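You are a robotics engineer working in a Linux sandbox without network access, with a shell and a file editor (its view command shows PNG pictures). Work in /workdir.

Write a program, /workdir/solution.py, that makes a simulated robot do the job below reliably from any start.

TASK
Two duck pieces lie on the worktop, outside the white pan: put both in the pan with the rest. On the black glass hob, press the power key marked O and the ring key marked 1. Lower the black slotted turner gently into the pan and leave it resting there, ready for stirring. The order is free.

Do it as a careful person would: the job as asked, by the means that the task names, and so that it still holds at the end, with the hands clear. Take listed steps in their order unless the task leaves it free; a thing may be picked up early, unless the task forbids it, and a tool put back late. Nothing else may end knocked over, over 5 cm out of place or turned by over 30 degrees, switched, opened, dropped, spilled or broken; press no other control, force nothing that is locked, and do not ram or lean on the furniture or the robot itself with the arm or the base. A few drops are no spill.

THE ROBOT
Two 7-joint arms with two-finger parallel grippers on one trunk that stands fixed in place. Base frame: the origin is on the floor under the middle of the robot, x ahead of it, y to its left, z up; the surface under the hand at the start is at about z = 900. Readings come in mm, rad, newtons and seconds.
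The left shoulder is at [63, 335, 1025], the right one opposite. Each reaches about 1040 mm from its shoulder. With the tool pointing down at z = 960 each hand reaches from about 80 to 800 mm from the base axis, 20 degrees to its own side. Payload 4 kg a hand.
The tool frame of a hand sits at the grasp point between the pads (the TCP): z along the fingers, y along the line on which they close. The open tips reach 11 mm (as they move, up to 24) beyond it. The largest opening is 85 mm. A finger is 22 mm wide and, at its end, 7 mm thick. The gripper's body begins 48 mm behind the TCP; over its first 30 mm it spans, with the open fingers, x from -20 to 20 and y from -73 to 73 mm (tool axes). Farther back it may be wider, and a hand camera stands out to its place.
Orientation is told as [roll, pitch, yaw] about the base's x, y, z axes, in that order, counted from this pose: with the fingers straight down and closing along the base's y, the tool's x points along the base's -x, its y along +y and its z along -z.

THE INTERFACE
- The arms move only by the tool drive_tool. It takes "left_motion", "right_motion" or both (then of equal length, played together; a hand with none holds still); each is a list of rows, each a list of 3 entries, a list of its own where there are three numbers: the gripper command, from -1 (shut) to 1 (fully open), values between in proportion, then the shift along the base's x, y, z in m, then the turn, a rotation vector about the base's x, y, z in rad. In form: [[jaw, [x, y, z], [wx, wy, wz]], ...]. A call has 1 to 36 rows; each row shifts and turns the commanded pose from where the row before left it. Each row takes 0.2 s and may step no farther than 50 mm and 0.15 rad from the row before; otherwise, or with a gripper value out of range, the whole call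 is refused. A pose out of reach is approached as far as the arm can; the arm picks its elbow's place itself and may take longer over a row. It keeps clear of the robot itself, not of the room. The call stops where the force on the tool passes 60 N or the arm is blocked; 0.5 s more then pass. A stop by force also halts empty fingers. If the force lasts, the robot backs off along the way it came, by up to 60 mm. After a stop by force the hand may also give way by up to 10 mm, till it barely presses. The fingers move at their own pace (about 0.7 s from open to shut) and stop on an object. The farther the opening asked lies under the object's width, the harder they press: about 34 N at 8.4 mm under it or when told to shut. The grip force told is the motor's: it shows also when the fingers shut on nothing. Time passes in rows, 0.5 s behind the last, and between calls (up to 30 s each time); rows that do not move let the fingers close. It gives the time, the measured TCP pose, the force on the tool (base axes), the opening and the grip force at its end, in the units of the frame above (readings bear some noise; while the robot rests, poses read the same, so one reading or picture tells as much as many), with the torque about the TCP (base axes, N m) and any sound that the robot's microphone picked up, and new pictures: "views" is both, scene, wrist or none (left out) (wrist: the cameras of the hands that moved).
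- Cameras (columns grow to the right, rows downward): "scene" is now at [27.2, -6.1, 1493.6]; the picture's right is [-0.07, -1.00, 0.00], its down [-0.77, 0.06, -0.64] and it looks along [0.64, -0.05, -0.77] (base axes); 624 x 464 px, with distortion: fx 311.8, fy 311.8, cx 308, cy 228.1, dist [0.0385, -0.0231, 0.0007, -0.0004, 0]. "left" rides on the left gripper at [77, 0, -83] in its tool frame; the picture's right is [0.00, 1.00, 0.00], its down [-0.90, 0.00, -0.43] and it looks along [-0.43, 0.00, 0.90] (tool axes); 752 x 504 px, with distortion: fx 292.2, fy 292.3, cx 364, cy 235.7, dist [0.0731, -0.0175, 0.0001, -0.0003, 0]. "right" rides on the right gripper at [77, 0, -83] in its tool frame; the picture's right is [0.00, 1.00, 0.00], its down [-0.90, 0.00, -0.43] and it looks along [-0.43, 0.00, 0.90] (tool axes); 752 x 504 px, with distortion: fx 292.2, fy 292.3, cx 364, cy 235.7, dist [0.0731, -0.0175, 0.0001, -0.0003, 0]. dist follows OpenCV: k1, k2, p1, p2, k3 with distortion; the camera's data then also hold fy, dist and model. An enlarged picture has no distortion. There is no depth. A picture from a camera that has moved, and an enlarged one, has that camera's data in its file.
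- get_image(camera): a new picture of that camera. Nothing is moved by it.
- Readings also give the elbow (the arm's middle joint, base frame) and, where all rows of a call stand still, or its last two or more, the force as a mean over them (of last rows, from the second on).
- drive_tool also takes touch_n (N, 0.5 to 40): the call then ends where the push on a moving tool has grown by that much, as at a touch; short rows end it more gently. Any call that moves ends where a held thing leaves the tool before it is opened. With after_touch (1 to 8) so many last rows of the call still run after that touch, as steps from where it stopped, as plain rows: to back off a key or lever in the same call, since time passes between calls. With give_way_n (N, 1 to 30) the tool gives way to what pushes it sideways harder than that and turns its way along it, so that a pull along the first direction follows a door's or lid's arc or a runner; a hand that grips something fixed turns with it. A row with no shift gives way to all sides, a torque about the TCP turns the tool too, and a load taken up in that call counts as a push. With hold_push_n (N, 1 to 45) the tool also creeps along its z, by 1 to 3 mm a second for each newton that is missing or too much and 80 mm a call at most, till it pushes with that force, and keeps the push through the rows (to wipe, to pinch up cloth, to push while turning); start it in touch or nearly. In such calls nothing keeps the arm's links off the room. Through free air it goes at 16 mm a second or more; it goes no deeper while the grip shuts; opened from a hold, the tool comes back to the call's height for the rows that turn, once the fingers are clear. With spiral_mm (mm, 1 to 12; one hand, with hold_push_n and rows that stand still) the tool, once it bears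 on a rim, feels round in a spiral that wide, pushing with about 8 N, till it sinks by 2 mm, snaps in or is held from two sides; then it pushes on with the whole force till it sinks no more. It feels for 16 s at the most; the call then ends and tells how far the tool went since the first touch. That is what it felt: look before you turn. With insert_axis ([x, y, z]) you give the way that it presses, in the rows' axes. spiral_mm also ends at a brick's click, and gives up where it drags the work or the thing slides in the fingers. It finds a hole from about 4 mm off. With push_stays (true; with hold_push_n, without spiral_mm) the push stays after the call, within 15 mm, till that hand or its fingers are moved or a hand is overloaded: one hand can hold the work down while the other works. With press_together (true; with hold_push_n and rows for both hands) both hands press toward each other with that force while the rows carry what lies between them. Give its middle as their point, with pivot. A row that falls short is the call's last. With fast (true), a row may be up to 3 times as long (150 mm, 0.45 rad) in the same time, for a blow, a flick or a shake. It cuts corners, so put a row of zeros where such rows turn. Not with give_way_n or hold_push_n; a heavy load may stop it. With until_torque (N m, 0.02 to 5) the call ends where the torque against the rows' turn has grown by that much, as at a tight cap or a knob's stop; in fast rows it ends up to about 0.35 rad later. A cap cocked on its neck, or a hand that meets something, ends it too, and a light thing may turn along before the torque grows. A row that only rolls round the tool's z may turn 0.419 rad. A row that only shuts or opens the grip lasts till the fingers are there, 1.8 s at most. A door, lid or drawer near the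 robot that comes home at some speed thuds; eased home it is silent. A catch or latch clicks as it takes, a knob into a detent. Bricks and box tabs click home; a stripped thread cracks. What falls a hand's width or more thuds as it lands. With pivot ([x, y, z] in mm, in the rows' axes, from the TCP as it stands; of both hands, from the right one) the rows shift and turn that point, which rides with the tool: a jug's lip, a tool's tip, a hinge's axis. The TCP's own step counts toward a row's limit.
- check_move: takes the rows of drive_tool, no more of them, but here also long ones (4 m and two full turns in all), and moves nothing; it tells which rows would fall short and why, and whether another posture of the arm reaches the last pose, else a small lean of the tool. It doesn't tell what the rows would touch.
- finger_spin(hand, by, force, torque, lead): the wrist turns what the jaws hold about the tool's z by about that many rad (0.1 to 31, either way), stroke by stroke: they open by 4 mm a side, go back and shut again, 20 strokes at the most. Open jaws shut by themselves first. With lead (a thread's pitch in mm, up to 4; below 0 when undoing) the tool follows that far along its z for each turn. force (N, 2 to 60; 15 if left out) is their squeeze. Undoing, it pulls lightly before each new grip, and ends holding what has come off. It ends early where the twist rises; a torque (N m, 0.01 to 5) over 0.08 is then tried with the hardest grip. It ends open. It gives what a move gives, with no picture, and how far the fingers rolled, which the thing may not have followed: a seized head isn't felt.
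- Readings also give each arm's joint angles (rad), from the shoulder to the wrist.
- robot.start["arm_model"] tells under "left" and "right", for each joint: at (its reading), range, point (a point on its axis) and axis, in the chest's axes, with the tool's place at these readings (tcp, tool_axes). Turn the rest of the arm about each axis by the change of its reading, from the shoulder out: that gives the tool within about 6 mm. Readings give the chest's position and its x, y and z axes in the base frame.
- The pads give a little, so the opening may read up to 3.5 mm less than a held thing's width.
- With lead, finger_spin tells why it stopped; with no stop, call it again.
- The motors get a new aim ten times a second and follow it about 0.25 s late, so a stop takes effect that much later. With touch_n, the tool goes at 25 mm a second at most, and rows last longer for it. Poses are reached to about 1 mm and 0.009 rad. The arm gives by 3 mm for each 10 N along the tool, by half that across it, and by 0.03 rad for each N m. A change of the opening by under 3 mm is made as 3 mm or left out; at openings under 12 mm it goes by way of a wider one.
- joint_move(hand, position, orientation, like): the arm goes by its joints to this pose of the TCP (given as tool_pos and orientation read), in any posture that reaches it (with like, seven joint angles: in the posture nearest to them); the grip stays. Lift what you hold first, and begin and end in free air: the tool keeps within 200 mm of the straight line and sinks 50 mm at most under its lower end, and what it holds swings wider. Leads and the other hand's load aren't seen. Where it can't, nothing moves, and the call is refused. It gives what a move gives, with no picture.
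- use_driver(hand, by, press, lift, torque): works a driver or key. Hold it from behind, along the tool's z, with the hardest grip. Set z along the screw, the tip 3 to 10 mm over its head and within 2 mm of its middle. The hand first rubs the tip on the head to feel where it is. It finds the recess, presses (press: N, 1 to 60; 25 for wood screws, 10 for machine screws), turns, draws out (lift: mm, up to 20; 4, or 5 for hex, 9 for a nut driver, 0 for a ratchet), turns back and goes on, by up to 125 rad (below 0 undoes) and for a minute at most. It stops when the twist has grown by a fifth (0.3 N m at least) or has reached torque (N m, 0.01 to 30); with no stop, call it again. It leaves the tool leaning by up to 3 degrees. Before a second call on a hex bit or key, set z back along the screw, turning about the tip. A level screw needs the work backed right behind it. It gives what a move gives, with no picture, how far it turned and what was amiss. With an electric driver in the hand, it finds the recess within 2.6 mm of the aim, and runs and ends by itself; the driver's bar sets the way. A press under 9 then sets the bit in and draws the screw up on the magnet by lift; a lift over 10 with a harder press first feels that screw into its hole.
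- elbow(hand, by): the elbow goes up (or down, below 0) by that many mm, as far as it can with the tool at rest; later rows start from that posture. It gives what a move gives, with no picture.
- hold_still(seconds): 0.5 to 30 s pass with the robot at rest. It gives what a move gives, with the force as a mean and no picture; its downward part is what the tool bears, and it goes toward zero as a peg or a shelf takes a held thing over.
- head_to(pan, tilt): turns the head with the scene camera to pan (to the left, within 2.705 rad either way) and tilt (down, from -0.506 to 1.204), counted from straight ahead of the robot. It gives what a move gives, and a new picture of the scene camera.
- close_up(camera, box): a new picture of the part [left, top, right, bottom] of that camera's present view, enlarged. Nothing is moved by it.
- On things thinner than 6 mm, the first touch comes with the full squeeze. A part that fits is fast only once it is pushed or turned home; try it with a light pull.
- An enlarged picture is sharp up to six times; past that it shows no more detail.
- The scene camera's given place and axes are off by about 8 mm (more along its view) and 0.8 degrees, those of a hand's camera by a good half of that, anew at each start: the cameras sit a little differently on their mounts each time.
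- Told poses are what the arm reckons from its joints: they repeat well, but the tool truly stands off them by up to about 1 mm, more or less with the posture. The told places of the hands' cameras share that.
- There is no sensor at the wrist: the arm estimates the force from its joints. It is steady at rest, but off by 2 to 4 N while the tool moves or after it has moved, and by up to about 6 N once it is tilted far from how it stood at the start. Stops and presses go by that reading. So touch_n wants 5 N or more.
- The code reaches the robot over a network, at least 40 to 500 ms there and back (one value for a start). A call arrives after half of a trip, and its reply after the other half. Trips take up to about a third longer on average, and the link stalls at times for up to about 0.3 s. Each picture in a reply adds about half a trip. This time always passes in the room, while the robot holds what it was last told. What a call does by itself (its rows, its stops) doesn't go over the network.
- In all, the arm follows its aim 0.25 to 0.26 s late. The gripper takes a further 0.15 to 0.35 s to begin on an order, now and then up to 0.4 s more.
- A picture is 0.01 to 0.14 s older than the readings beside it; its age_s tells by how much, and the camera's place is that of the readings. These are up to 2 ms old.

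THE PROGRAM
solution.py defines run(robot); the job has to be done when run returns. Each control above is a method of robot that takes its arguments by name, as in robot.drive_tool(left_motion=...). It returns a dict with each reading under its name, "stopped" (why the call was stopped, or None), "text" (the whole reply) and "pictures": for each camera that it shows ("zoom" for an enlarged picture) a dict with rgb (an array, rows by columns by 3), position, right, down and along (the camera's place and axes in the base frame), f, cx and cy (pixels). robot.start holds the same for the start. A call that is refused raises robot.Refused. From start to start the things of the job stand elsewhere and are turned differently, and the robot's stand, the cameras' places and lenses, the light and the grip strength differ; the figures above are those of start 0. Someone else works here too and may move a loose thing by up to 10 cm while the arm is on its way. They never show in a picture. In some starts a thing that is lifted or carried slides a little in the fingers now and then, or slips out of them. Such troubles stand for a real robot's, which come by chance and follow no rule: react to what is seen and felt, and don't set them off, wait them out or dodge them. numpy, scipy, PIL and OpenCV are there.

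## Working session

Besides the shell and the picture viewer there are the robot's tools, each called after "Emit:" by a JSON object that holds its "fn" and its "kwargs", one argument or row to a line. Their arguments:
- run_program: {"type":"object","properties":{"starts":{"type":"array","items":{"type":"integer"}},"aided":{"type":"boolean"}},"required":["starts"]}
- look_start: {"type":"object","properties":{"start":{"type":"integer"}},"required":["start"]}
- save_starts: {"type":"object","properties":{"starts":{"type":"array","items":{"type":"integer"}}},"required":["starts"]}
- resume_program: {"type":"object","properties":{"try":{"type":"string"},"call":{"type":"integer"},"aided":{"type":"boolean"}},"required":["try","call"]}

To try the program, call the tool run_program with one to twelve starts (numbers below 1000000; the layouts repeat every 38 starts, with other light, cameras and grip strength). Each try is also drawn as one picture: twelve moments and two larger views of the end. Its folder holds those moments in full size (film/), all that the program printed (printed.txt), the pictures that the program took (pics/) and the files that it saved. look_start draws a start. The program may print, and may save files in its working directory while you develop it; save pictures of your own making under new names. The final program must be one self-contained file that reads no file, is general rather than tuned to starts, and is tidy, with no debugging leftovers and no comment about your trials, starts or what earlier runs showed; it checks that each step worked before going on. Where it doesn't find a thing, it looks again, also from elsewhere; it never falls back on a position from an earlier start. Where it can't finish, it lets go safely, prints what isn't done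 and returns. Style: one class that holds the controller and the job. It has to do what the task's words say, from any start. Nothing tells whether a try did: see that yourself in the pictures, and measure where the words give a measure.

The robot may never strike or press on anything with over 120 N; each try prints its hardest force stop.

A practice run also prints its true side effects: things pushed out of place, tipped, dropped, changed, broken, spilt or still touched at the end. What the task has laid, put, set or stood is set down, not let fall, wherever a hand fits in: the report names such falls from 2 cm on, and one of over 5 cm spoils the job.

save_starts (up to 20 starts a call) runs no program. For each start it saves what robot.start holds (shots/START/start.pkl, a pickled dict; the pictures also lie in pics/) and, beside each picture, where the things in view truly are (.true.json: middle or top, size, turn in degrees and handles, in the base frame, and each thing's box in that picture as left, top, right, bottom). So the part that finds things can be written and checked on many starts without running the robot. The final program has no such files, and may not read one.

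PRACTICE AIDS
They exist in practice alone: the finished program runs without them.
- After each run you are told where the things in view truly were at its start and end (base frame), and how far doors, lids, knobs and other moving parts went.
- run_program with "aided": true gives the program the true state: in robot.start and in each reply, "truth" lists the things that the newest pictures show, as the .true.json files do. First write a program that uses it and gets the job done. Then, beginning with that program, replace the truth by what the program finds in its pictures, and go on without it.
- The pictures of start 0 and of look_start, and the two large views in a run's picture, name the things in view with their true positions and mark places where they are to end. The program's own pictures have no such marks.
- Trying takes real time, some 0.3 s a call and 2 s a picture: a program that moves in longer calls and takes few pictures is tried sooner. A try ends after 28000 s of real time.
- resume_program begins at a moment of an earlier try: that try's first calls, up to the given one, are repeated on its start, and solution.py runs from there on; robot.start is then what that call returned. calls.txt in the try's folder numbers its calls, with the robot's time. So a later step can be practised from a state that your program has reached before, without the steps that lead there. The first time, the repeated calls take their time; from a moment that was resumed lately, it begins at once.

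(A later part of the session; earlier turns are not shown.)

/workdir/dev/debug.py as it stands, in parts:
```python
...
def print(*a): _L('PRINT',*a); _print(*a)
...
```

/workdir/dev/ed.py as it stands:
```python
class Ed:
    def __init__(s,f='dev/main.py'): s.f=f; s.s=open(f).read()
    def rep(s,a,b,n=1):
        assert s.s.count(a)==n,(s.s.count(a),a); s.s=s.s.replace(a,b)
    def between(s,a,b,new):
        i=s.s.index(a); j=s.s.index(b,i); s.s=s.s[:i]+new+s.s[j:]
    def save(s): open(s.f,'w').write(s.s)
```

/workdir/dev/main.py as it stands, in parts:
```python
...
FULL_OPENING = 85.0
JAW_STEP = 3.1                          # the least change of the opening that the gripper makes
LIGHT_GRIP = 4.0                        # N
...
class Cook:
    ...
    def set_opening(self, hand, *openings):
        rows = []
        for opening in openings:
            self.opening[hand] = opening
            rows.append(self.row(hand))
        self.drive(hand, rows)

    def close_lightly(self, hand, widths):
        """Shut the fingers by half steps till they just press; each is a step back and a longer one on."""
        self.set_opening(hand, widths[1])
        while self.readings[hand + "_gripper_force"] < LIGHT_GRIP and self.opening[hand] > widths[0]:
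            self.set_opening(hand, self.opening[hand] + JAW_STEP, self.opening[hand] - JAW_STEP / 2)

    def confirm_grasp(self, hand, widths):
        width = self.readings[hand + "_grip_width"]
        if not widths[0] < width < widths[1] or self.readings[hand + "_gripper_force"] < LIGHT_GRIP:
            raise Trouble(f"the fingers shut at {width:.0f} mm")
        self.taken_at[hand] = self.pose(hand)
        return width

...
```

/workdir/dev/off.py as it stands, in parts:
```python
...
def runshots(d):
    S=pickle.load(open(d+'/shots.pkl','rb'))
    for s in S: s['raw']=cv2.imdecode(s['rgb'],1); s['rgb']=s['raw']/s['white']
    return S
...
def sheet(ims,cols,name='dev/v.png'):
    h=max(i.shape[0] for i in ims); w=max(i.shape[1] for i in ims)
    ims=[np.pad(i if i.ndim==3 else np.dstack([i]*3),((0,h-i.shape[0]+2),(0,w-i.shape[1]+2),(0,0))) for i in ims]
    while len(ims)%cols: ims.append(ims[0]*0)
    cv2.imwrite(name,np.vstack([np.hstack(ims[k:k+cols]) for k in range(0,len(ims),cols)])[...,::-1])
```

```bash
cd /workdir && cat > dev/t26.py <<'E'
import glob,re,numpy as np
rows=[]
for d in sorted(glob.glob('runs/01[5678]_start*/log.txt')+glob.glob('runs/02[5-9]_start*/log.txt')):
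    L=open(d).read().split('\n'); T={}; plan=None
    for i,l in enumerate(L):
        m=re.search(r'TRUE duck pi (\d+)\.0 \[([-\d.]+), ([-\d.]+), ([-\d.]+)\] ([-\d.]+) (\d+)',l)
        if m: T[m.group(1)]=[float(x) for x in m.groups()[1:]]
        m=re.search(r'plan_duck_grip.*R\((-?\d+),(-?\d+),(-?\d+)\) ([\d.]+)',l)
        if m: plan=[float(x) for x in m.groups()]
        if 'close_lightly' in l and 'close_lightly' not in L[i+1] and plan:
            p=np.array(eval(re.search(r'(\[[-\d., ]+\]) F',l).group(1))); w,g=[float(x) for x in re.search(r' w ([\d.]+) g ([\d.]+)',l).groups()]
            k=min(T,key=lambda k:np.hypot(*(np.array(T[k][:2])-p[:2]))); t=T[k]
            nxt=[]
            for x in L[i+1:]:
                if 'PRINT' in x or 'release' in x: nxt.append(x); break
                nxt.append(x)
            ok='PRINT' not in nxt[-1]
            up=[x for x in nxt if 'rise/move' in x][:1]
            last=[x for x in nxt if ' F [' in x][-1:]
            z=eval(re.search(r'(\[[-\d., ]+\]) F',last[0]).group(1))[2] if last else 0
            w2=re.search(r' w ([\d.]+) g ([\d.]+)',up[0]).groups() if up else ''
            h=np.radians(plan[0]); off=(np.array(t[:2])-p[:2])@[np.cos(h),np.sin(h)]
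            rows.append((k,int(t[4]>20),round((plan[0]-t[3])%180),round(plan[1]),round(plan[3]),w,g,round(off),w2,'' if ok else 'SLIP z%.0f'%z,d[5:16]))
for r in sorted(rows):
    if r[0]=='31': print(*r)
print([ (r[2],r[5],r[6],r[9]) for r in sorted(rows) if r[0]=='36' and r[9]], sum(r[0]=='36' for r in rows))
E
python3 dev/t26.py
```

```text
31 0 42 0 34 36.3 0.1 3 ('33.5', '4.9')  016_start50
31 0 43 0 34 34.7 0.0 4 ('33.5', '4.9')  016_start50
31 0 44 0 34 33.5 5.0 4 ('33.5', '4.9')  016_start50
31 0 46 0 31 38.0 0.0 3 ('32.4', '0.1') SLIP z938 016_start66
31 0 47 0 31 36.4 0.1 2 ('32.4', '0.1') SLIP z938 016_start66
31 0 48 0 31 34.8 0.0 2 ('32.4', '0.1') SLIP z938 016_start66
31 0 49 0 31 30.8 33.3 3 ('32.4', '0.1') SLIP z938 016_start66
31 0 58 0 30 32.8 0.1 1 ('31.3', '7.8')  018_start44
31 0 59 0 30 31.3 7.6 1 ('31.3', '7.8')  018_start44
31 0 59 0 30 31.5 2.1 0 ('31.3', '7.8')  018_start44
31 0 60 0 29 36.5 0.0 -2 ('30.8', '6.8')  017_start49
31 0 61 0 29 30.8 5.8 -3 ('30.8', '6.8')  017_start49
31 0 61 0 29 32.0 0.1 -2 ('30.8', '6.8')  017_start49
31 0 61 0 29 34.8 0.0 -2 ('30.8', '6.8')  017_start49
31 0 62 0 31 30.8 12.1 -1 ('30.8', '0.1') SLIP z960 025_start86
31 0 62 0 31 31.9 0.0 -1 ('30.8', '0.1') SLIP z960 025_start86
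31 0 65 0 28 30.7 6.8 0 ('30.7', '6.3')  016_start42
31 0 65 0 28 31.4 4.0 0 ('31.4', '3.5')  017_start42
31 0 65 0 28 31.7 2.0 0 ('30.7', '6.3')  016_start42
31 0 65 0 28 32.3 0.1 0 ('30.7', '6.3')  016_start42
31 0 65 0 28 32.6 0.1 0 ('31.4', '3.5')  017_start42
31 0 65 0 28 33.9 0.1 0 ('31.4', '3.5')  017_start42
31 0 65 0 30 31.1 2.3 -4 ('31.1', '4.5')  016_start72
31 0 65 0 30 31.1 4.3 -4 ('31.1', '4.5')  016_start72
31 0 65 0 30 34.0 0.0 -4 ('31.1', '4.5')  016_start72
31 0 67 0 30 30.4 7.8 1 ('30.4', '8.2')  025_start10
31 0 67 0 30 31.7 1.2 1 ('30.4', '8.2')  025_start10
31 0 67 0 31 31.3 4.1 2 ('31.3', '4.8')  016_start67
31 0 67 0 31 32.0 0.1 2 ('31.3', '4.8')  016_start67
31 0 67 0 31 34.0 0.2 2 ('31.3', '4.8')  016_start67
31 0 67 0 31 36.7 0.1 2 ('31.3', '4.8')  016_start67
31 0 67 0 31 37.6 0.0 2 ('31.3', '4.8')  016_start67
31 0 67 0 31 40.0 0.1 2 ('31.3', '4.8')  016_start67
31 0 72 0 31 30.8 4.5 -2 ('30.8', '4.6')  018_start47
31 0 72 0 31 32.5 0.0 -2 ('30.8', '4.6')  018_start47
31 0 77 0 28 35.6 0.0 1 ('29.5', '7.8')  018_start38
31 0 77 0 31 36.8 0.2 -3 ('29.2', '10.4')  017_start46
31 0 77 0 31 37.6 0.1 -4 ('29.2', '10.4')  017_start46
31 0 78 0 28 30.8 0.1 2 ('29.5', '7.8')  018_start38
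31 0 78 0 28 31.6 0.0 2 ('29.5', '7.8')  018_start38
31 0 78 0 28 32.8 0.0 2 ('29.5', '7.8')  018_start38
31 0 78 0 31 32.0 0.0 -3 ('29.2', '10.4')  017_start46
31 0 78 0 31 34.8 0.1 -3 ('29.2', '10.4')  017_start46
31 0 79 0 28 29.5 7.8 2 ('29.5', '7.8')  018_start38
31 0 79 0 31 29.2 10.7 -3 ('29.2', '10.4')  017_start46
31 0 81 0 30 31.2 0.0 -1 ('29.6', '8.8')  025_start80
31 0 81 0 30 33.2 0.1 -1 ('29.6', '8.8')  025_start80
31 0 82 0 30 29.6 8.8 0 ('29.6', '8.8')  025_start80
31 0 92 0 30 40.0 4.1 -3 ('39.2', '0.0') SLIP z1008 018_start47
31 0 93 0 28 29.1 8.4 0 ('29.1', '8.3')  018_start60
31 0 97 0 27 29.9 0.0 5 ('28.8', '8.6')  016_start57
31 0 98 0 27 29.3 5.0 5 ('28.8', '8.6')  016_start57
31 0 98 0 27 32.8 0.0 5 ('28.8', '8.6')  016_start57
31 0 98 0 27 34.3 0.0 5 ('28.8', '8.6')  016_start57
31 0 100 0 31 28.8 5.1 -3 ('28.8', '4.8')  017_start63
31 0 101 0 31 29.6 0.9 -3 ('28.8', '4.8')  017_start63
31 0 101 0 31 32.8 0.1 -3 ('28.8', '4.8')  017_start63
31 0 102 0 28 28.8 5.6 1 ('28.8', '5.7')  025_start64
31 0 102 0 28 30.7 0.2 1 ('28.8', '5.7')  025_start64
31 0 102 0 28 33.3 0.0 1 ('28.8', '5.7')  025_start64
31 0 104 0 29 29.5 1.4 -6 ('29.3', '3.5')  018_start41
31 0 104 0 31 28.4 8.0 2 ('28.4', '7.4')  016_start66
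31 0 104 0 31 29.2 0.1 2 ('28.4', '7.4')  016_start66
31 0 104 0 31 32.0 0.0 2 ('28.4', '7.4')  016_start66
31 0 104 0 31 34.4 0.0 2 ('28.4', '7.4')  016_start66
31 0 104 0 32 28.5 9.0 -3 ('28.8', '5.8')  016_start3/
31 0 104 0 32 29.6 0.0 -3 ('28.8', '5.8')  016_start3/
31 0 105 0 29 29.3 4.0 -6 ('29.3', '3.5')  018_start41
31 0 106 0 30 28.0 27.9 0 ('28.0', '0.1') SLIP z942 025_start80
31 0 106 0 30 30.4 0.1 -1 ('28.0', '0.1') SLIP z942 025_start80
31 0 107 0 31 28.8 6.9 0 ('28.8', '7.7')  025_start86
31 0 107 0 31 29.1 2.5 1 ('28.8', '7.7')  025_start86
31 0 107 0 31 29.7 0.5 1 ('28.8', '7.7')  025_start86
31 0 107 0 31 32.5 0.0 1 ('28.8', '7.7')  025_start86
31 0 107 0 31 33.6 0.0 0 ('28.8', '7.7')  025_start86
31 0 107 0 31 35.3 0.1 1 ('28.8', '7.7')  025_start86
31 0 107 0 32 28.8 7.5 3 ('28.8', '7.4')  018_start48
31 0 107 0 32 30.0 0.0 3 ('28.8', '7.4')  018_start48
31 0 107 0 32 33.1 0.0 3 ('28.8', '7.4')  018_start48
31 0 107 0 32 34.3 0.1 3 ('28.8', '7.4')  018_start48
31 0 108 0 25 28.7 7.8 0 ('28.7', '8.1')  017_start59
31 0 108 0 25 29.2 3.2 0 ('28.7', '8.1')  017_start59
31 0 108 0 25 29.6 0.6 0 ('28.7', '8.1')  017_start59
31 0 108 0 29 29.1 6.7 -5 ('29.1', '6.6')  018_start56
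31 0 108 0 29 30.0 0.1 -4 ('29.1', '6.6')  018_start56
31 0 108 0 29 31.9 0.1 -4 ('29.1', '6.6')  018_start56
31 0 108 0 29 34.7 0.0 -5 ('29.1', '6.6')  018_start56
31 0 108 0 29 38.1 0.0 -4 ('29.1', '6.6')  018_start56
31 0 110 0 25 30.4 0.2 0 ('28.7', '8.1')  017_start59
31 0 110 0 25 32.5 0.0 0 ('28.7', '8.1')  017_start59
31 0 110 0 28 29.7 5.9 -4 ('29.7', '5.9')  018_start52
31 0 110 0 28 30.4 0.0 -4 ('29.7', '5.9')  018_start52
31 0 110 0 31 36.1 0.1 -9 ('29.7', '4.1')  025_start83
31 0 110 0 31 38.7 0.1 -9 ('29.7', '4.1')  025_start83
31 0 110 0 31 40.7 0.0 -9 ('29.7', '4.1')  025_start83
31 0 111 0 31 29.7 4.2 -9 ('29.7', '4.1')  025_start83
31 0 111 0 31 31.7 0.1 -8 ('29.7', '4.1')  025_start83
31 0 111 0 31 32.3 0.0 -9 ('29.7', '4.1')  025_start83
31 0 112 0 25 33.2 0.0 0 ('28.7', '8.1')  017_start59
31 0 112 0 28 32.4 0.0 -4 ('29.7', '5.9')  018_start52
31 0 113 0 28 34.0 0.0 -4 ('29.7', '5.9')  018_start52
31 0 115 0 31 32.5 0.0 1 ('30.0', '5.9')  018_start61
31 0 116 0 31 30.0 6.9 0 ('30.0', '5.9')  018_start61
31 0 116 0 31 31.5 0.0 1 ('30.0', '5.9')  018_start61
31 0 117 0 22 31.5 1.1 -2 ('31.2', '3.7')  016_start74
31 0 118 0 22 31.2 4.4 -2 ('31.2', '3.7')  016_start74
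31 0 118 0 25 30.0 6.6 -6 ('30.0', '6.2')  018_start58
31 0 119 0 25 30.9 0.5 -6 ('30.0', '6.2')  018_start58
31 0 122 0 23 31.2 3.8 2 ('30.8', '6.7')  017_start54
31 0 123 0 23 30.8 6.9 2 ('30.8', '6.7')  017_start54
31 0 123 0 23 31.5 0.8 2 ('30.8', '6.7')  017_start54
31 0 124 0 23 32.5 0.1 2 ('30.8', '6.7')  017_start54
31 0 129 0 26 31.1 6.0 -3 ('31.1', '6.5')  016_start68
31 0 130 0 26 32.4 0.2 -3 ('31.1', '6.5')  016_start68
31 0 130 0 26 33.1 0.1 -3 ('31.1', '6.5')  016_start68
31 0 131 0 26 35.3 0.0 -3 ('31.1', '6.5')  016_start68
31 0 137 0 28 30.8 8.0 1 ('30.8', '8.3')  017_start43
31 0 137 0 28 32.0 0.7 0 ('30.8', '8.3')  017_start43
31 0 137 0 28 34.5 0.1 1 ('30.8', '8.3')  017_start43
31 0 137 0 28 35.6 0.0 0 ('30.8', '8.3')  017_start43
31 0 139 0 29 30.8 7.8 -4 ('30.8', '0.0') SLIP z952 025_start92
31 0 139 0 29 32.4 0.0 -3 ('30.8', '0.0') SLIP z952 025_start92
31 0 139 0 29 34.0 0.0 -3 ('30.8', '0.0') SLIP z952 025_start92
31 0 139 0 29 36.4 0.0 -4 ('30.8', '0.0') SLIP z952 025_start92
31 0 139 0 32 34.8 0.0 -9 ('32.3', '2.0') SLIP z972 025_start83
31 0 140 0 30 30.3 7.5 -2 ('30.7', '7.6')  017_start39
31 0 140 0 30 32.9 0.0 -2 ('30.7', '7.6')  017_start39
31 0 140 0 30 35.5 0.0 -3 ('30.7', '7.6')  017_start39
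31 0 140 0 30 37.4 0.1 -3 ('30.7', '7.6')  017_start39
31 0 140 0 32 30.4 18.0 -9 ('32.3', '2.0') SLIP z972 025_start83
31 0 140 0 32 31.9 0.1 -9 ('32.3', '2.0') SLIP z972 025_start83
31 0 140 0 32 33.7 0.1 -9 ('32.3', '2.0') SLIP z972 025_start83
31 0 141 0 21 30.7 5.2 -4 ('30.7', '4.9')  017_start51
31 0 141 0 30 39.2 0.1 -3 ('30.7', '7.6')  017_start39
31 0 141 0 31 30.8 4.5 0 ('30.8', '4.0')  018_start53
31 0 141 0 31 31.6 0.0 1 ('30.8', '4.0')  018_start53
31 0 142 0 31 33.3 0.0 0 ('30.8', '4.0')  018_start53
31 0 142 0 31 35.3 0.0 0 ('30.8', '4.0')  018_start53
31 0 142 0 31 38.4 0.1 0 ('30.8', '4.0')  018_start53
31 0 142 0 32 30.8 5.0 3 ('30.8', '5.3')  017_start40
31 0 145 0 30 30.8 6.9 -3 ('30.8', '7.9')  018_start55
31 0 146 0 30 31.9 1.1 -3 ('30.8', '7.9')  018_start55
31 0 147 0 30 33.2 0.1 -4 ('30.8', '7.9')  018_start55
31 0 148 0 30 34.8 0.0 -4 ('30.8', '7.9')  018_start55
31 0 150 0 30 32.3 5.0 -4 ('32.3', '5.2')  016_start45
31 0 151 0 30 33.1 0.0 -3 ('32.3', '5.2')  016_start45
31 0 157 0 32 33.6 7.7 -4 ('33.6', '7.6') SLIP z1038 025_start92
31 0 157 0 32 34.8 0.1 -4 ('33.6', '7.6') SLIP z1038 025_start92
31 0 158 0 32 35.6 0.1 -4 ('33.6', '7.6') SLIP z1038 025_start92
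31 0 158 0 32 37.2 0.1 -4 ('33.6', '7.6') SLIP z1038 025_start92
31 0 159 0 32 39.2 0.0 -3 ('33.6', '7.6') SLIP z1038 025_start92
31 0 170 0 30 37.2 6.1 -5 ('37.2', '6.3')  025_start77
31 0 171 0 30 39.1 0.1 -4 ('37.2', '6.3')  025_start77
31 1 168 0 39 39.2 8.2 -9 ('39.2', '7.9')  025_start92
31 1 168 0 39 39.6 2.6 -8 ('39.2', '7.9')  025_start92
31 1 168 0 39 41.2 0.4 -9 ('39.2', '7.9')  025_start92
[(146, 22.0, 0.0, 'SLIP z1004'), (146, 24.8, 0.1, 'SLIP z1004'), (147, 20.0, 8.7, 'SLIP z1004'), (147, 21.1, 0.1, 'SLIP z1004')] 171
```

```bash
cd /workdir && python3 - <<'E'
import sys; sys.path.insert(0,'dev')
from ed import Ed
e=Ed()
e.between('    def close_lightly(','    def confirm_grasp(','''    def close_lightly(self, hand, widths):
        """Shut the fingers till they just press, easing off if they overdo it; small changes go by a wider opening."""
        self.set_opening(hand, widths[1])
        for _ in range(30):
            opening, force = self.opening[hand], self.readings[hand + "_gripper_force"]
            if LIGHT_GRIP <= force <= FIRM_GRIP or opening <= widths[0]:
                break
            goal = opening + (JAW_STEP / 3 if force > FIRM_GRIP else -JAW_STEP / 2)
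            self.set_opening(hand, min(max(opening, goal) + JAW_STEP, FULL_OPENING), goal)

''')
e.rep('''LIGHT_GRIP = 4.0                        # N
''','''LIGHT_GRIP = 4.0                        # N
FIRM_GRIP = 11.0                        # N; more would squeeze a tapering piece of meat out
''')
e.save()
E
awk 'length>120' dev/main.py; grep -h "find_turner " runs/01[678]_*/log.txt runs/025_*/log.txt | sed 's/.*-> (//' | cut -d' ' -f1 | sort -n | awk '$1>0.3' | head -30 | tr '\n' ' '; echo; grep -n "find_turner" runs/025_start89/log.txt | cut -c1-100
cat > dev/t27.py <<'E'
from off import *
S=runshots('runs/025_start89')
sheet([cv2.resize(S[i]['raw'],None,fx=.65,fy=.65) for i in (19,20,21,22,24,25)],3)
print([(i,s['caller']) for i,s in enumerate(S)][19:27])
E
python3 dev/t27.py
```

```text
0.38 0.38 0.40 0.41 0.41 0.42 0.42 0.42 0.42 0.42 0.42 0.42 0.42 0.43 0.43 0.43 0.43 0.43 0.43 0.43 0.43 0.43 0.43 0.43 0.43 0.44 0.44 0.44 0.44 0.44 
89:   find_turner (shot19) -> (0.86 [551,147,913] 0.35) cpu1.9
92:   find_turner (shot20) -> (0.82 [566,147,913] 0.35) cpu1.0
93:   find_turner (shot20) -> (0.85 [562,145,915] 0.33) cpu0.1
94:   find_turner (shot20) -> (0.85 [561,145,915] 0.32) cpu0.4
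97:   find_turner (shot21) -> (0.77 [564,148,913] 0.35) cpu0.9
98:   find_turner (shot21) -> (0.83 [558,146,915] 0.33) cpu0.1
99:   find_turner (shot21) -> (0.81 [558,146,915] 0.32) cpu0.3
106:   find_turner (shot22) -> (0.48 [552,144,915] 0.32) cpu0.3
107:   find_turner (shot22) -> (0.47 [552,144,915] 0.32) cpu0.2
116:   find_turner (shot23) -> (0.81 [551,144,913] 0.35) cpu1.8
119:   find_turner (shot24) -> (0.83 [557,141,913] 0.35) cpu0.9
120:   find_turner (shot24) -> (0.86 [555,139,915] 0.37) cpu0.1
121:   find_turner (shot24) -> (0.84 [554,139,915] 0.37) cpu0.3
124:   find_turner (shot25) -> (0.77 [563,145,913] 0.35) cpu1.0
125:   find_turner (shot25) -> (0.83 [555,141,916] 0.37) cpu0.1
126:   find_turner (shot25) -> (0.80 [551,140,915] 0.37) cpu0.4
132:   find_turner (shot26) -> (0.47 [545,138,915] 0.37) cpu0.2
133:   find_turner (shot26) -> (0.47 [550,140,914] 0.37) cpu0.2
152:   find_turner_in_pan (shot28) -> (0.72 [730,-170,948] 0.21) cpu2.1
[(19, 'locate_turner/views'), (20, 'pick_turner/look_down'), (21, 'put_turner_in_pan/pick_turner'), (22, 'g/turner_shift'), (23, 'locate_turner/views'), (24, 'pick_turner/look_down'), (25, 'put_turner_in_pan/pick_turner'), (26, 'g/turner_shift')]
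```

View /workdir/dev/v.png

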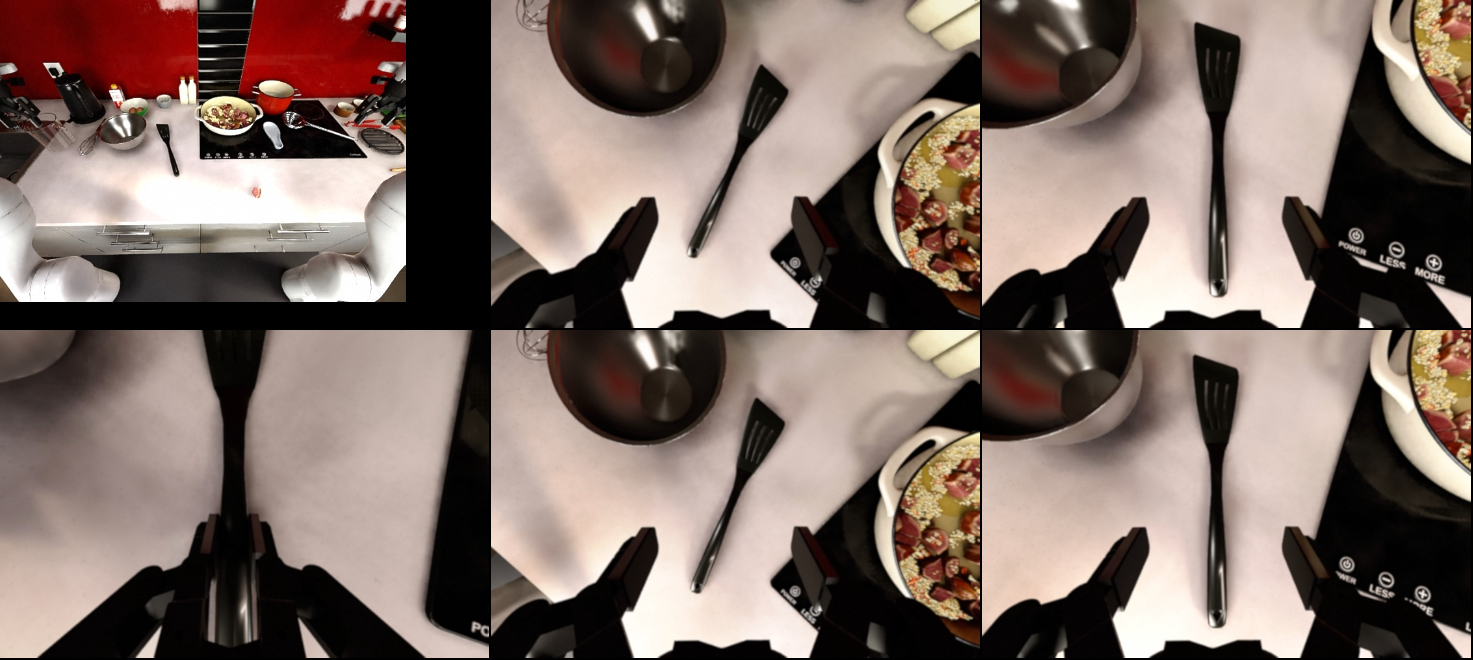

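```bash
cd /workdir && cp dev/main.py dev/main_v6.py && cat dev/main.py dev/debug.py > solution.py && python3 -c "import ast;ast.parse(open('solution.py').read())"
```

```text
(no output)
```

Emit:
{"fn": "run_program", "kwargs": {
  "starts": [89,80,83,86,92],
  "aided": true
}}

```text
start 89: the program ran to its end; ended at 260 s after 145 calls; force stops 0; side effects: none; picture: runs/026_start89/film.png
truly, at the start (base frame, mm): duck piece middle [247.0, -74.0, 914.0], turned 132.0 degrees; shallow casserole pan middle [785.0, -158.0, 934.0], turned -90.0 degrees; duck piece middle [328.0, -219.0, 912.0], turned -78.0 degrees; hob power key middle [524.0, -40.0, 905.0], slid to -0.0 (shut 0.0, open 2.0); left zone key middle [524.0, -190.0, 905.0], slid to -0.0 (shut 0.0, open 2.0); slotted turner middle [568.0, 148.0, 916.0], turned 18.0 degrees; right zone key middle [524.0, -300.0, 905.0], slid to -0.0 (shut 0.0, open 2.0); middle zone key middle [524.0, -245.0, 905.0], slid to -0.0 (shut 0.0, open 2.0); minus key middle [524.0, -85.0, 905.0], slid to -0.0 (shut 0.0, open 2.0); plus key middle [524.0, -125.0, 905.0], slid to -0.0 (shut 0.0, open 2.0); spoon rest middle [643.0, -375.0, 915.0], turned -89.0 degrees; duck piece middle [684.0, -94.0, 924.0], turned -90.0 degrees; duck piece middle [680.0, -184.0, 921.0], turned -90.0 degrees; duck piece middle [695.0, -238.0, 921.0], turned -90.0 degrees; duck piece middle [706.0, -91.0, 920.0], turned -90.0 degrees; duck piece middle [705.0, -201.0, 923.0], turned -90.0 degrees
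truly, at the end (base frame, mm): duck piece middle [829.0, -186.0, 927.0], turned -147.0 degrees; shallow casserole pan middle [785.0, -158.0, 934.0], turned -90.0 degrees; duck piece middle [764.0, -187.0, 922.0], turned -143.0 degrees; hob power key middle [524.0, -40.0, 905.0], slid to -0.0 (shut 0.0, open 2.0); left zone key middle [524.0, -190.0, 905.0], slid to -0.0 (shut 0.0, open 2.0); slotted turner middle [742.0, -167.0, 954.0], turned 13.0 degrees; measuring jug middle [600.0, 665.0, 972.0], turned -102.0 degrees; wire skimmer middle [676.0, -612.0, 916.0], turned -114.0 degrees; whisk middle [650.0, 520.0, 927.0], turned 178.0 degrees; steel mixing bowl middle [615.0, 350.0, 950.0], turned -90.0 degrees; spoon rest middle [643.0, -375.0, 915.0], turned -89.0 degrees; right zone key middle [524.0, -300.0, 905.0], slid to -0.0 (shut 0.0, open 2.0); kettle switch middle [739.0, 680.0, 938.0], turned to 0.0 degrees (shut 0.0, open 14.0); kettle lid middle [842.0, 639.0, 1115.0], turned to -0.0 degrees (shut 0.0, open 82.0); middle zone key middle [524.0, -245.0, 905.0], slid to -0.0 (shut 0.0, open 2.0); kettle middle [820.0, 621.0, 1014.0], turned -140.0 degrees
truly, parts that move: hob power key slides from 0 (shut) to 2 (open) mm: -0 at the start, -0 to 1 on the way, -0 at the end; left zone key slides from 0 (shut) to 2 (open) mm: -0 at the start, -0 to 1.3 on the way, -0 at the end; right zone key slides from 0 (shut) to 2 (open) mm: -0 at the start, -0 to -0 on the way, -0 at the end; middle zone key slides from 0 (shut) to 2 (open) mm: -0 at the start, -0 to -0 on the way, -0 at the end; minus key slides from 0 (shut) to 2 (open) mm: -0 at the start, -0 to -0 on the way, -0 at the end; plus key slides from 0 (shut) to 2 (open) mm: -0 at the start, -0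 to -0 on the way, -0 at the end; kettle switch turns from 0 (shut) to 14 (open) degrees: 0 at the start, 0 to 0 on the way, 0 at the end; kettle lid turns from 0 (shut) to 82 (open) degrees: -0 at the start, -0 to -0 on the way, -0 at the end
Duck piece: it slipped out of the fingers
All done.

start 80: the program ran to its end; ended at 281 s after 135 calls; force stops 0; side effects: none; picture: runs/026_start80/film.png
truly, at the start (base frame, mm): duck piece middle [274.0, 45.0, 914.0], turned -11.0 degrees; shallow casserole pan middle [785.0, -158.0, 934.0], turned -90.0 degrees; duck piece middle [373.0, -157.0, 912.0], turned 119.0 degrees; hob power key middle [524.0, -40.0, 905.0], slid to -0.0 (shut 0.0, open 2.0); left zone key middle [524.0, -190.0, 905.0], slid to -0.0 (shut 0.0, open 2.0); slotted turner middle [660.0, 140.0, 916.0], turned -178.0 degrees; minus key middle [524.0, -85.0, 905.0], slid to -0.0 (shut 0.0, open 2.0); plus key middle [524.0, -125.0, 905.0], slid to -0.0 (shut 0.0, open 2.0); middle zone key middle [524.0, -245.0, 905.0], slid to -0.0 (shut 0.0, open 2.0); right zone key middle [524.0, -300.0, 905.0], slid to -0.0 (shut 0.0, open 2.0); duck piece middle [684.0, -94.0, 924.0], turned -90.0 degrees; duck piece middle [714.0, -55.0, 924.0], turned -90.0 degrees; steel mixing bowl middle [615.0, 350.0, 950.0], turned -90.0 degrees; duck piece middle [706.0, -91.0, 920.0], turned -90.0 degrees; duck piece middle [721.0, -82.0, 920.0], turned -90.0 degrees
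truly, at the end (base frame, mm): duck piece middle [815.0, -187.0, 927.0], turned -129.0 degrees; shallow casserole pan middle [785.0, -158.0, 934.0], turned -90.0 degrees; hob power key middle [524.0, -40.0, 905.0], slid to -0.0 (shut 0.0, open 2.0); left zone key middle [524.0, -190.0, 905.0], slid to -0.0 (shut 0.0, open 2.0); slotted turner middle [740.0, -169.0, 954.0], turned 13.0 degrees; measuring jug middle [600.0, 665.0, 972.0], turned -102.0 degrees; wire skimmer middle [676.0, -612.0, 916.0], turned -114.0 degrees; whisk middle [650.0, 520.0, 927.0], turned 178.0 degrees; steel mixing bowl middle [615.0, 350.0, 950.0], turned -90.0 degrees; spoon rest middle [643.0, -375.0, 915.0], turned -89.0 degrees; right zone key middle [524.0, -300.0, 905.0], slid to -0.0 (shut 0.0, open 2.0); kettle switch middle [739.0, 680.0, 938.0], turned to 0.0 degrees (shut 0.0, open 14.0); kettle lid middle [842.0, 639.0, 1115.0], turned to -0.0 degrees (shut 0.0, open 82.0); middle zone key middle [524.0, -245.0, 905.0], slid to -0.0 (shut 0.0, open 2.0); kettle middle [820.0, 621.0, 1014.0], turned -140.0 degrees; top pan drawer unit pan drawer middle [539.0, -400.0, 776.0], slid to 0.0 (shut 0.0, open 635.0)
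truly, parts that move: hob power key slides from 0 (shut) to 2 (open) mm: -0 at the start, -0 to 1.4 on the way, -0 at the end; left zone key slides from 0 (shut) to 2 (open) mm: -0 at the start, -0 to 1.4 on the way, -0 at the end; minus key slides from 0 (shut) to 2 (open) mm: -0 at the start, -0 to -0 on the way, -0 at the end; plus key slides from 0 (shut) to 2 (open) mm: -0 at the start, -0 to -0 on the way, -0 at the end; middle zone key slides from 0 (shut) to 2 (open) mm: -0 at the start, -0 to -0 on the way, -0 at the end; right zone key slides from 0 (shut) to 2 (open) mm: -0 at the start, -0 to -0 on the way, -0 at the end; kettle switch turns from 0 (shut) to 14 (open) degrees: 0 at the start, 0 to 0 on the way, 0 at the end; kettle lid turns from 0 (shut) to 82 (open) degrees: -0 at the start, -0 to -0 on the way, -0 at the end
All done.

start 83: the program ran to its end; ended at 257 s after 131 calls; force stops 0; side effects: none; picture: runs/026_start83/film.png
truly, at the start (base frame, mm): duck piece middle [251.0, -73.0, 914.0], turned -82.0 degrees; shallow casserole pan middle [785.0, -208.0, 934.0], turned -90.0 degrees; duck piece middle [339.0, -312.0, 912.0], turned -140.0 degrees; hob power key middle [524.0, -90.0, 905.0], slid to -0.0 (shut 0.0, open 2.0); left zone key middle [524.0, -240.0, 905.0], slid to -0.0 (shut 0.0, open 2.0); slotted turner middle [592.0, 131.0, 916.0], turned -173.0 degrees; right zone key middle [524.0, -350.0, 905.0], slid to -0.0 (shut 0.0, open 2.0); middle zone key middle [524.0, -295.0, 905.0], slid to -0.0 (shut 0.0, open 2.0); plus key middle [524.0, -175.0, 905.0], slid to -0.0 (shut 0.0, open 2.0); spoon rest middle [643.0, -425.0, 915.0], turned -89.0 degrees; minus key middle [524.0, -135.0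, 905.0], slid to -0.0 (shut 0.0, open 2.0); duck piece middle [695.0, -288.0, 921.0], turned -90.0 degrees; duck piece middle [680.0, -234.0, 921.0], turned -90.0 degrees; duck piece middle [719.0, -305.0, 924.0], turned -90.0 degrees; duck piece middle [705.0, -251.0, 923.0], turned -90.0 degrees; duck piece middle [720.0, -267.0, 920.0], turned -90.0 degrees
truly, at the end (base frame, mm): duck piece middle [799.0, -238.0, 925.0], turned -103.0 degrees; shallow casserole pan middle [785.0, -208.0, 934.0], turned -90.0 degrees; duck piece middle [760.0, -235.0, 922.0], turned -148.0 degrees; hob power key middle [524.0, -90.0, 905.0], slid to -0.0 (shut 0.0, open 2.0); left zone key middle [524.0, -240.0, 905.0], slid to -0.0 (shut 0.0, open 2.0); slotted turner middle [736.0, -212.0, 954.0], turned 9.0 degrees; measuring jug middle [600.0, 615.0, 972.0], turned -102.0 degrees; right zone key middle [524.0, -350.0, 905.0], slid to -0.0 (shut 0.0, open 2.0); wire skimmer middle [676.0, -662.0, 916.0], turned -114.0 degrees; whisk middle [650.0, 470.0, 927.0], turned 178.0 degrees; spoon rest middle [643.0, -425.0, 915.0], turned -89.0 degrees; kettle switch middle [739.0, 630.0, 938.0], turned to 0.0 degrees (shut 0.0, open 14.0); steel mixing bowl middle [615.0, 300.0, 950.0], turned -90.0 degrees; middle zone key middle [524.0, -295.0, 905.0], slid to -0.0 (shut 0.0, open 2.0); kettle lid middle [842.0, 589.0, 1115.0], turned to -0.0 degrees (shut 0.0, open 82.0); top pan drawer unit pan drawer middle [539.0, -450.0, 776.0], slid to 0.0 (shut 0.0, open 635.0)
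truly, parts that move: hob power key slides from 0 (shut) to 2 (open) mm: -0 at the start, -0 to 1.4 on the way, -0 at the end; left zone key slides from 0 (shut) to 2 (open) mm: -0 at the start, -0 to 1.4 on the way, -0 at the end; right zone key slides from 0 (shut) to 2 (open) mm: -0 at the start, -0 to -0 on the way, -0 at the end; middle zone key slides from 0 (shut) to 2 (open) mm: -0 at the start, -0 to -0 on the way, -0 at the end; plus key slides from 0 (shut) to 2 (open) mm: -0 at the start, -0 to -0 on the way, -0 at the end; minus key slides from 0 (shut) to 2 (open) mm: -0 at the start, -0 to -0 on the way, -0 at the end; kettle switch turns from 0 (shut) to 14 (open) degrees: 0 at the start, 0 to 0 on the way, 0 at the end; kettle lid turns from 0 (shut) to 82 (open) degrees: -0 at the start, -0 to -0 on the way, -0 at the end
All done.

start 86: the program ran to its end; ended at 383 s after 192 calls; force stops 0; side effects: none; picture: runs/026_start86/film.png
truly, at the start (base frame, mm): duck piece middle [472.0, 304.0, 914.0], turned -122.0 degrees; shallow casserole pan middle [836.0, -108.0, 934.0], turned -90.0 degrees; duck piece middle [391.0, -273.0, 912.0], turned 118.0 degrees; hob power key middle [574.0, 10.0, 905.0], slid to -0.0 (shut 0.0, open 2.0); left zone key middle [574.0, -140.0, 905.0], slid to -0.0 (shut 0.0, open 2.0); slotted turner middle [804.0, 157.0, 916.0], turned -175.0 degrees; middle zone key middle [574.0, -195.0, 905.0], slid to -0.0 (shut 0.0, open 2.0); right zone key middle [574.0, -250.0, 905.0], slid to -0.0 (shut 0.0, open 2.0); plus key middle [574.0, -75.0, 905.0], slid to -0.0 (shut 0.0, open 2.0); minus key middle [574.0, -35.0, 905.0], slid to -0.0 (shut 0.0, open 2.0); duck piece middle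 [730.0, -133.0, 921.0], turned -90.0 degrees; duck piece middle [745.0, -188.0, 921.0], turned -90.0 degrees; spoon rest middle [693.0, -325.0, 915.0], turned -89.0 degrees; duck piece middle [751.0, -104.0, 919.0], turned -90.0 degrees; duck piece middle [734.0, -43.0, 924.0], turned -90.0 degrees; duck piece middle [755.0, -151.0, 923.0], turned -90.0 degrees
truly, at the end (base frame, mm): duck piece middle [812.0, -137.0, 924.0], turned -144.0 degrees; shallow casserole pan middle [836.0, -108.0, 934.0], turned -90.0 degrees; duck piece middle [858.0, -145.0, 924.0], turned 81.0 degrees; hob power key middle [574.0, 10.0, 905.0], slid to -0.0 (shut 0.0, open 2.0); left zone key middle [574.0, -140.0, 905.0], slid to -0.0 (shut 0.0, open 2.0); slotted turner middle [787.0, -124.0, 955.0], turned 16.0 degrees; measuring jug middle [650.0, 715.0, 972.0], turned -102.0 degrees; steel mixing bowl middle [665.0, 400.0, 950.0], turned -90.0 degrees; whisk middle [700.0, 570.0, 927.0], turned 178.0 degrees; wire skimmer middle [727.0, -562.0, 916.0], turned -114.0 degrees; right zone key middle [574.0, -250.0, 905.0], slid to -0.0 (shut 0.0, open 2.0); spoon rest middle [693.0, -325.0, 915.0], turned -89.0 degrees; trivet middle [650.0, -850.0, 909.0], turned -90.0 degrees; kettle switch middle [789.0, 730.0, 938.0], turned to 0.0 degrees (shut 0.0, open 14.0)
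truly, parts that move: hob power key slides from 0 (shut) to 2 (open) mm: -0 at the start, -0 to 1 on the way, -0 at the end; left zone key slides from 0 (shut) to 2 (open) mm: -0 at the start, -0 to 1.4 on the way, -0 at the end; middle zone key slides from 0 (shut) to 2 (open) mm: -0 at the start, -0 to -0 on the way, -0 at the end; right zone key slides from 0 (shut) to 2 (open) mm: -0 at the start, -0 to -0 on the way, -0 at the end; plus key slides from 0 (shut) to 2 (open) mm: -0 at the start, -0 to -0 on the way, -0 at the end; minus key slides from 0 (shut) to 2 (open) mm: -0 at the start, -0 to -0 on the way, -0 at the end; kettle switch turns from 0 (shut) to 14 (open) degrees: 0 at the start, 0 to 0 on the way, 0 at the end; top drawer unit drawer slides from 0 (shut) to 635 (open) mm: 0 at the start, 0 to 0 on the way, 0 at the end
Duck piece: it slipped out of the fingers
Duck piece: it slipped out of the fingers
Turner: the fingers shut at 0 mm
All done.

start 92: the program ran to its end; ended at 219 s after 114 calls; force stops 0; side effects: none; picture: runs/026_start92/film.png
truly, at the start (base frame, mm): duck piece middle [368.0, -16.0, 914.0], turned 47.0 degrees; shallow casserole pan middle [785.0, -208.0, 934.0], turned -90.0 degrees; duck piece middle [448.0, -199.0, 912.0], turned 25.0 degrees; hob power key middle [524.0, -90.0, 905.0], slid to -0.0 (shut 0.0, open 2.0); left zone key middle [524.0, -240.0, 905.0], slid to -0.0 (shut 0.0, open 2.0); slotted turner middle [658.0, 117.0, 916.0], turned -2.0 degrees; middle zone key middle [524.0, -295.0, 905.0], slid to -0.0 (shut 0.0, open 2.0); right zone key middle [524.0, -350.0, 905.0], slid to -0.0 (shut 0.0, open 2.0); plus key middle [524.0, -175.0, 905.0], slid to -0.0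 (shut 0.0, open 2.0); minus key middle [524.0, -135.0, 905.0], slid to -0.0 (shut 0.0, open 2.0); duck piece middle [680.0, -234.0, 921.0], turned -90.0 degrees; spoon rest middle [643.0, -425.0, 915.0], turned -89.0 degrees; duck piece middle [695.0, -288.0, 921.0], turned -90.0 degrees; duck piece middle [705.0, -251.0, 923.0], turned -90.0 degrees; duck piece middle [701.0, -205.0, 919.0], turned -90.0 degrees; duck piece middle [684.0, -144.0, 924.0], turned -90.0 degrees
truly, at the end (base frame, mm): duck piece middle [760.0, -239.0, 924.0], turned 47.0 degrees; shallow casserole pan middle [785.0, -208.0, 934.0], turned -90.0 degrees; duck piece middle [804.0, -256.0, 923.0], turned 38.0 degrees; hob power key middle [524.0, -90.0, 905.0], slid to -0.0 (shut 0.0, open 2.0); left zone key middle [524.0, -240.0, 905.0], slid to -0.0 (shut 0.0, open 2.0); slotted turner middle [738.0, -212.0, 955.0], turned 11.0 degrees; measuring jug middle [600.0, 615.0, 972.0], turned -102.0 degrees; right zone key middle [524.0, -350.0, 905.0], slid to -0.0 (shut 0.0, open 2.0); wire skimmer middle [676.0, -662.0, 916.0], turned -114.0 degrees; whisk middle [650.0, 470.0, 927.0], turned 178.0 degrees; spoon rest middle [643.0, -425.0, 915.0], turned -89.0 degrees; kettle switch middle [739.0, 630.0, 938.0], turned to 0.0 degrees (shut 0.0, open 14.0); steel mixing bowl middle [615.0, 300.0, 950.0], turned -90.0 degrees; middle zone key middle [524.0, -295.0, 905.0], slid to -0.0 (shut 0.0, open 2.0); kettle lid middle [842.0, 589.0, 1115.0], turned to -0.0 degrees (shut 0.0, open 82.0); top pan drawer unit pan drawer middle [539.0, -450.0, 776.0], slid to 0.0 (shut 0.0, open 635.0)
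truly, parts that move: hob power key slides from 0 (shut) to 2 (open) mm: -0 at the start, -0 to 1.4 on the way, -0 at the end; left zone key slides from 0 (shut) to 2 (open) mm: -0 at the start, -0 to 1.4 on the way, -0 at the end; middle zone key slides from 0 (shut) to 2 (open) mm: -0 at the start, -0 to -0 on the way, -0 at the end; right zone key slides from 0 (shut) to 2 (open) mm: -0 at the start, -0 to -0 on the way, -0 at the end; plus key slides from 0 (shut) to 2 (open) mm: -0 at the start, -0 to -0 on the way, -0 at the end; minus key slides from 0 (shut) to 2 (open) mm: -0 at the start, -0 to -0 on the way, -0 at the end; kettle switch turns from 0 (shut) to 14 (open) degrees: 0 at the start, 0 to 0 on the way, 0 at the end; kettle lid turns from 0 (shut) to 82 (open) degrees: -0 at the start, -0 to -0 on the way, -0 at the end
All done.
```

```bash
cd /workdir; cp dev/main.py solution.py; for s in 89 86; do echo "== $s"; grep -B5 "PRINT [DT]" runs/026_start$s/log.txt | sed 's/ q \[[^]]*\]//; s/rt[0-9]* //; s/ F \[[^]]*\]//; s/; the commanded.*//' | cut -c1-150; done; echo; grep "TRUE duck pi 31" runs/026_start80/log.txt | tail -1; grep -h turner_shift runs/026_*/log.txt | sed 's/.*-> //; s/ cpu.*//' | tr '\n' ' '; echo; grep "TRUE slot" runs/026_start86/log.txt | uniq | head -8
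```

```text
== 89
      TRUE duck pi 36.0 [256.0, -79.0, 914.0] 157.0 0 [900.0, 929.0]
63 115s r close_lightly/set_opening 2 [237.5, -72.0, 924.7] w 24.8 g 6.0  
      TRUE duck pi 36.0 [256.0, -79.0, 914.0] 158.0 0 [900.0, 929.0]
64 116s r rise/move 6 [236.9, -72.4, 976.8] w 22.0 g 0.1 stopped in row 4 (right hand): the held thing left the tool
      TRUE duck pi 36.0 [259.0, -80.0, 914.0] 150.0 0 [900.0, 929.0]
PRINT Duck piece: it slipped out of the fingers
== 86
24 51s r close_lightly/set_opening 2 [391.5, -277.0, 924.0] w 33.6 g 0.1  
25 53s r close_lightly/set_opening 2 [391.5, -277.0, 924.0] w 31.9 g 0.1  
      TRUE duck pi 31.0 [391.0, -274.0, 912.0] 118.0 0 [900.0, 925.0]
26 56s r close_lightly/set_opening 2 [391.5, -277.0, 924.1] w 30.8 g 5.8  
27 57s r rise/move 6 [390.6, -277.2, 951.0] w 31.6 g 0.2 stopped in row 3 (right hand): the held thing left the tool
PRINT Duck piece: it slipped out of the fingers
--
      TRUE duck pi 31.0 [394.0, -277.0, 912.0] 119.0 0 [900.0, 925.0]
46 89s r close_lightly/set_opening 2 [393.1, -277.3, 924.5] w 30.0 g 0.1  
47 90s r close_lightly/set_opening 2 [393.1, -277.4, 924.5] w 29.1 g 7.3  
48 92s r rise/move 6 [392.3, -277.8, 963.1] w 28.3 g 3.9 stopped in row 3 (right hand): the held thing left the tool
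      TRUE duck pi 31.0 [394.0, -278.0, 941.0] 119.0 1 [928.0, 953.0]
PRINT Duck piece: it slipped out of the fingers
--
      TRUE slotted 336.0 [723.0, 203.0, 917.0] -176.0 4 [898.0, 936.0]
124 238s l reach_down/lower 2 [851.6, 168.2, 928.5] w 48.4 g 0.7  
      TRUE slotted 336.0 [723.0, 204.0, 917.0] -176.0 4 [898.0, 936.0]
125 239s l pick_turner/set_opening 1 [850.8, 168.7, 925.7] w 0.0 g 16.7  
      TRUE slotted 336.0 [723.0, 205.0, 916.0] -176.0 0 [900.0, 932.0]
PRINT Turner: the fingers shut at 0 mm

      TRUE duck pi 31.0 [761.0, -189.0, 922.0] 99.0 0 [910.0, 935.0]
-13.99 -17.49 -13.36 -1.42 -10.17 
      TRUE slotted 336.0 [804.0, 157.0, 916.0] -175.0 0 [900.0, 932.0]
      TRUE slotted 336.0 [723.0, 204.0, 916.0] -176.0 0 [900.0, 932.0]
      TRUE slotted 336.0 [723.0, 203.0, 917.0] -176.0 4 [898.0, 936.0]
      TRUE slotted 336.0 [723.0, 204.0, 917.0] -176.0 4 [898.0, 936.0]
      TRUE slotted 336.0 [723.0, 205.0, 916.0] -176.0 0 [900.0, 932.0]
      TRUE slotted 336.0 [723.0, 208.0, 916.0] -174.0 0 [900.0, 932.0]
      TRUE slotted 336.0 [723.0, 208.0, 1029.0] -174.0 0 [1012.0, 1045.0]
      TRUE slotted 336.0 [451.0, 144.0, 1028.0] 62.0 1 [1010.0, 1046.0]
```

```bash
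cd /workdir && cmp solution.py dev/main.py && awk 'length>120' solution.py; python3 -m pyflakes solution.py 2>/dev/null; diff dev/main_v5.py solution.py | grep '^>' | cut -c3-; grep -n -i "truth\|open(\|start [0-9]\|debug" solution.py
```

```text
FIRM_GRIP = 11.0                        # N; more would squeeze a tapering piece of meat out
GRIP_SLACK = (-38.0, 15.0)              # uneven, since a view that cuts off the blade reads short
        """Shut the fingers till they just press, easing off if they overdo it; small changes go by a wider opening."""
        for _ in range(30):
            opening, force = self.opening[hand], self.readings[hand + "_gripper_force"]
            if LIGHT_GRIP <= force <= FIRM_GRIP or opening <= widths[0]:
                break
            goal = opening + (JAW_STEP / 3 if force > FIRM_GRIP else -JAW_STEP / 2)
            self.set_opening(hand, min(max(opening, goal) + JAW_STEP, FULL_OPENING), goal)
        meat = (red > 0.09) & (surplus > 14) & seen
        # White fat and glare show no red, but the thin line of skin round them is redder than its ground.
        redder = [cv2.morphologyEx(tint, cv2.MORPH_TOPHAT, self.disc(9, cell)) for tint in (red, surplus)]
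        bright = seen & (view[..., 0] > 0.6 * np.percentile(view[..., 0], 90))
        skin = (redder[0] > 0.02) & (redder[1] > 8) & bright & ndimage.binary_dilation(meat, self.disc(44, cell))
        whole = cv2.morphologyEx((meat | skin).astype(np.uint8), cv2.MORPH_CLOSE, self.disc(9, cell))
        solid = cv2.morphologyEx(ndimage.binary_fill_holes(whole).astype(np.uint8), cv2.MORPH_OPEN, self.disc(7, cell))
        labels, count = ndimage.label(solid)
            if not 200 < lump.sum() * cell ** 2 < 3200 or (lump & meat).sum() * cell ** 2 < 60:
                continue
            if np.median(surplus[lump & meat]) < 28 or flesh[lump & meat].mean() < 0.25:
            piece = whole & cv2.dilate(lump.astype(np.uint8), self.disc(24, cell))
            outline = cv2.convexHull(places[piece > 0, :2].astype(np.float32))
    @staticmethod
    def turner_relief(centre, ahead):
        """The heights of the turner's edges where it lies on the worktop, as a function of places."""
        return lambda places: WORKTOP + 4 + np.interp((places - centre) @ ahead, TURNER_ALONG, TURNER_UNDERSIDE)

            relief = self.turner_relief(centre, self.unit(heading))
    def turner_shift(self, hand, centre, heading):
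        """How far along its length the gripped turner lies from where it was seen before."""
        shot, ahead, found = self.picture(hand), self.unit(heading), centre
        headings = heading + np.arange(-3, 3.1, 1.5) * DEG
        for within in (115, 30):
            found = self.find_turner(shot, found, within, 1.5, headings, self.turner_relief(found, ahead))[1]
        return (found - centre) @ ahead

        if final and not GRIP_SLACK[0] < self.turner_shift(hand, centre, heading) < GRIP_SLACK[1]:
            self.release(hand, 18)
            raise Trouble("the fingers hold it in the wrong place")
```

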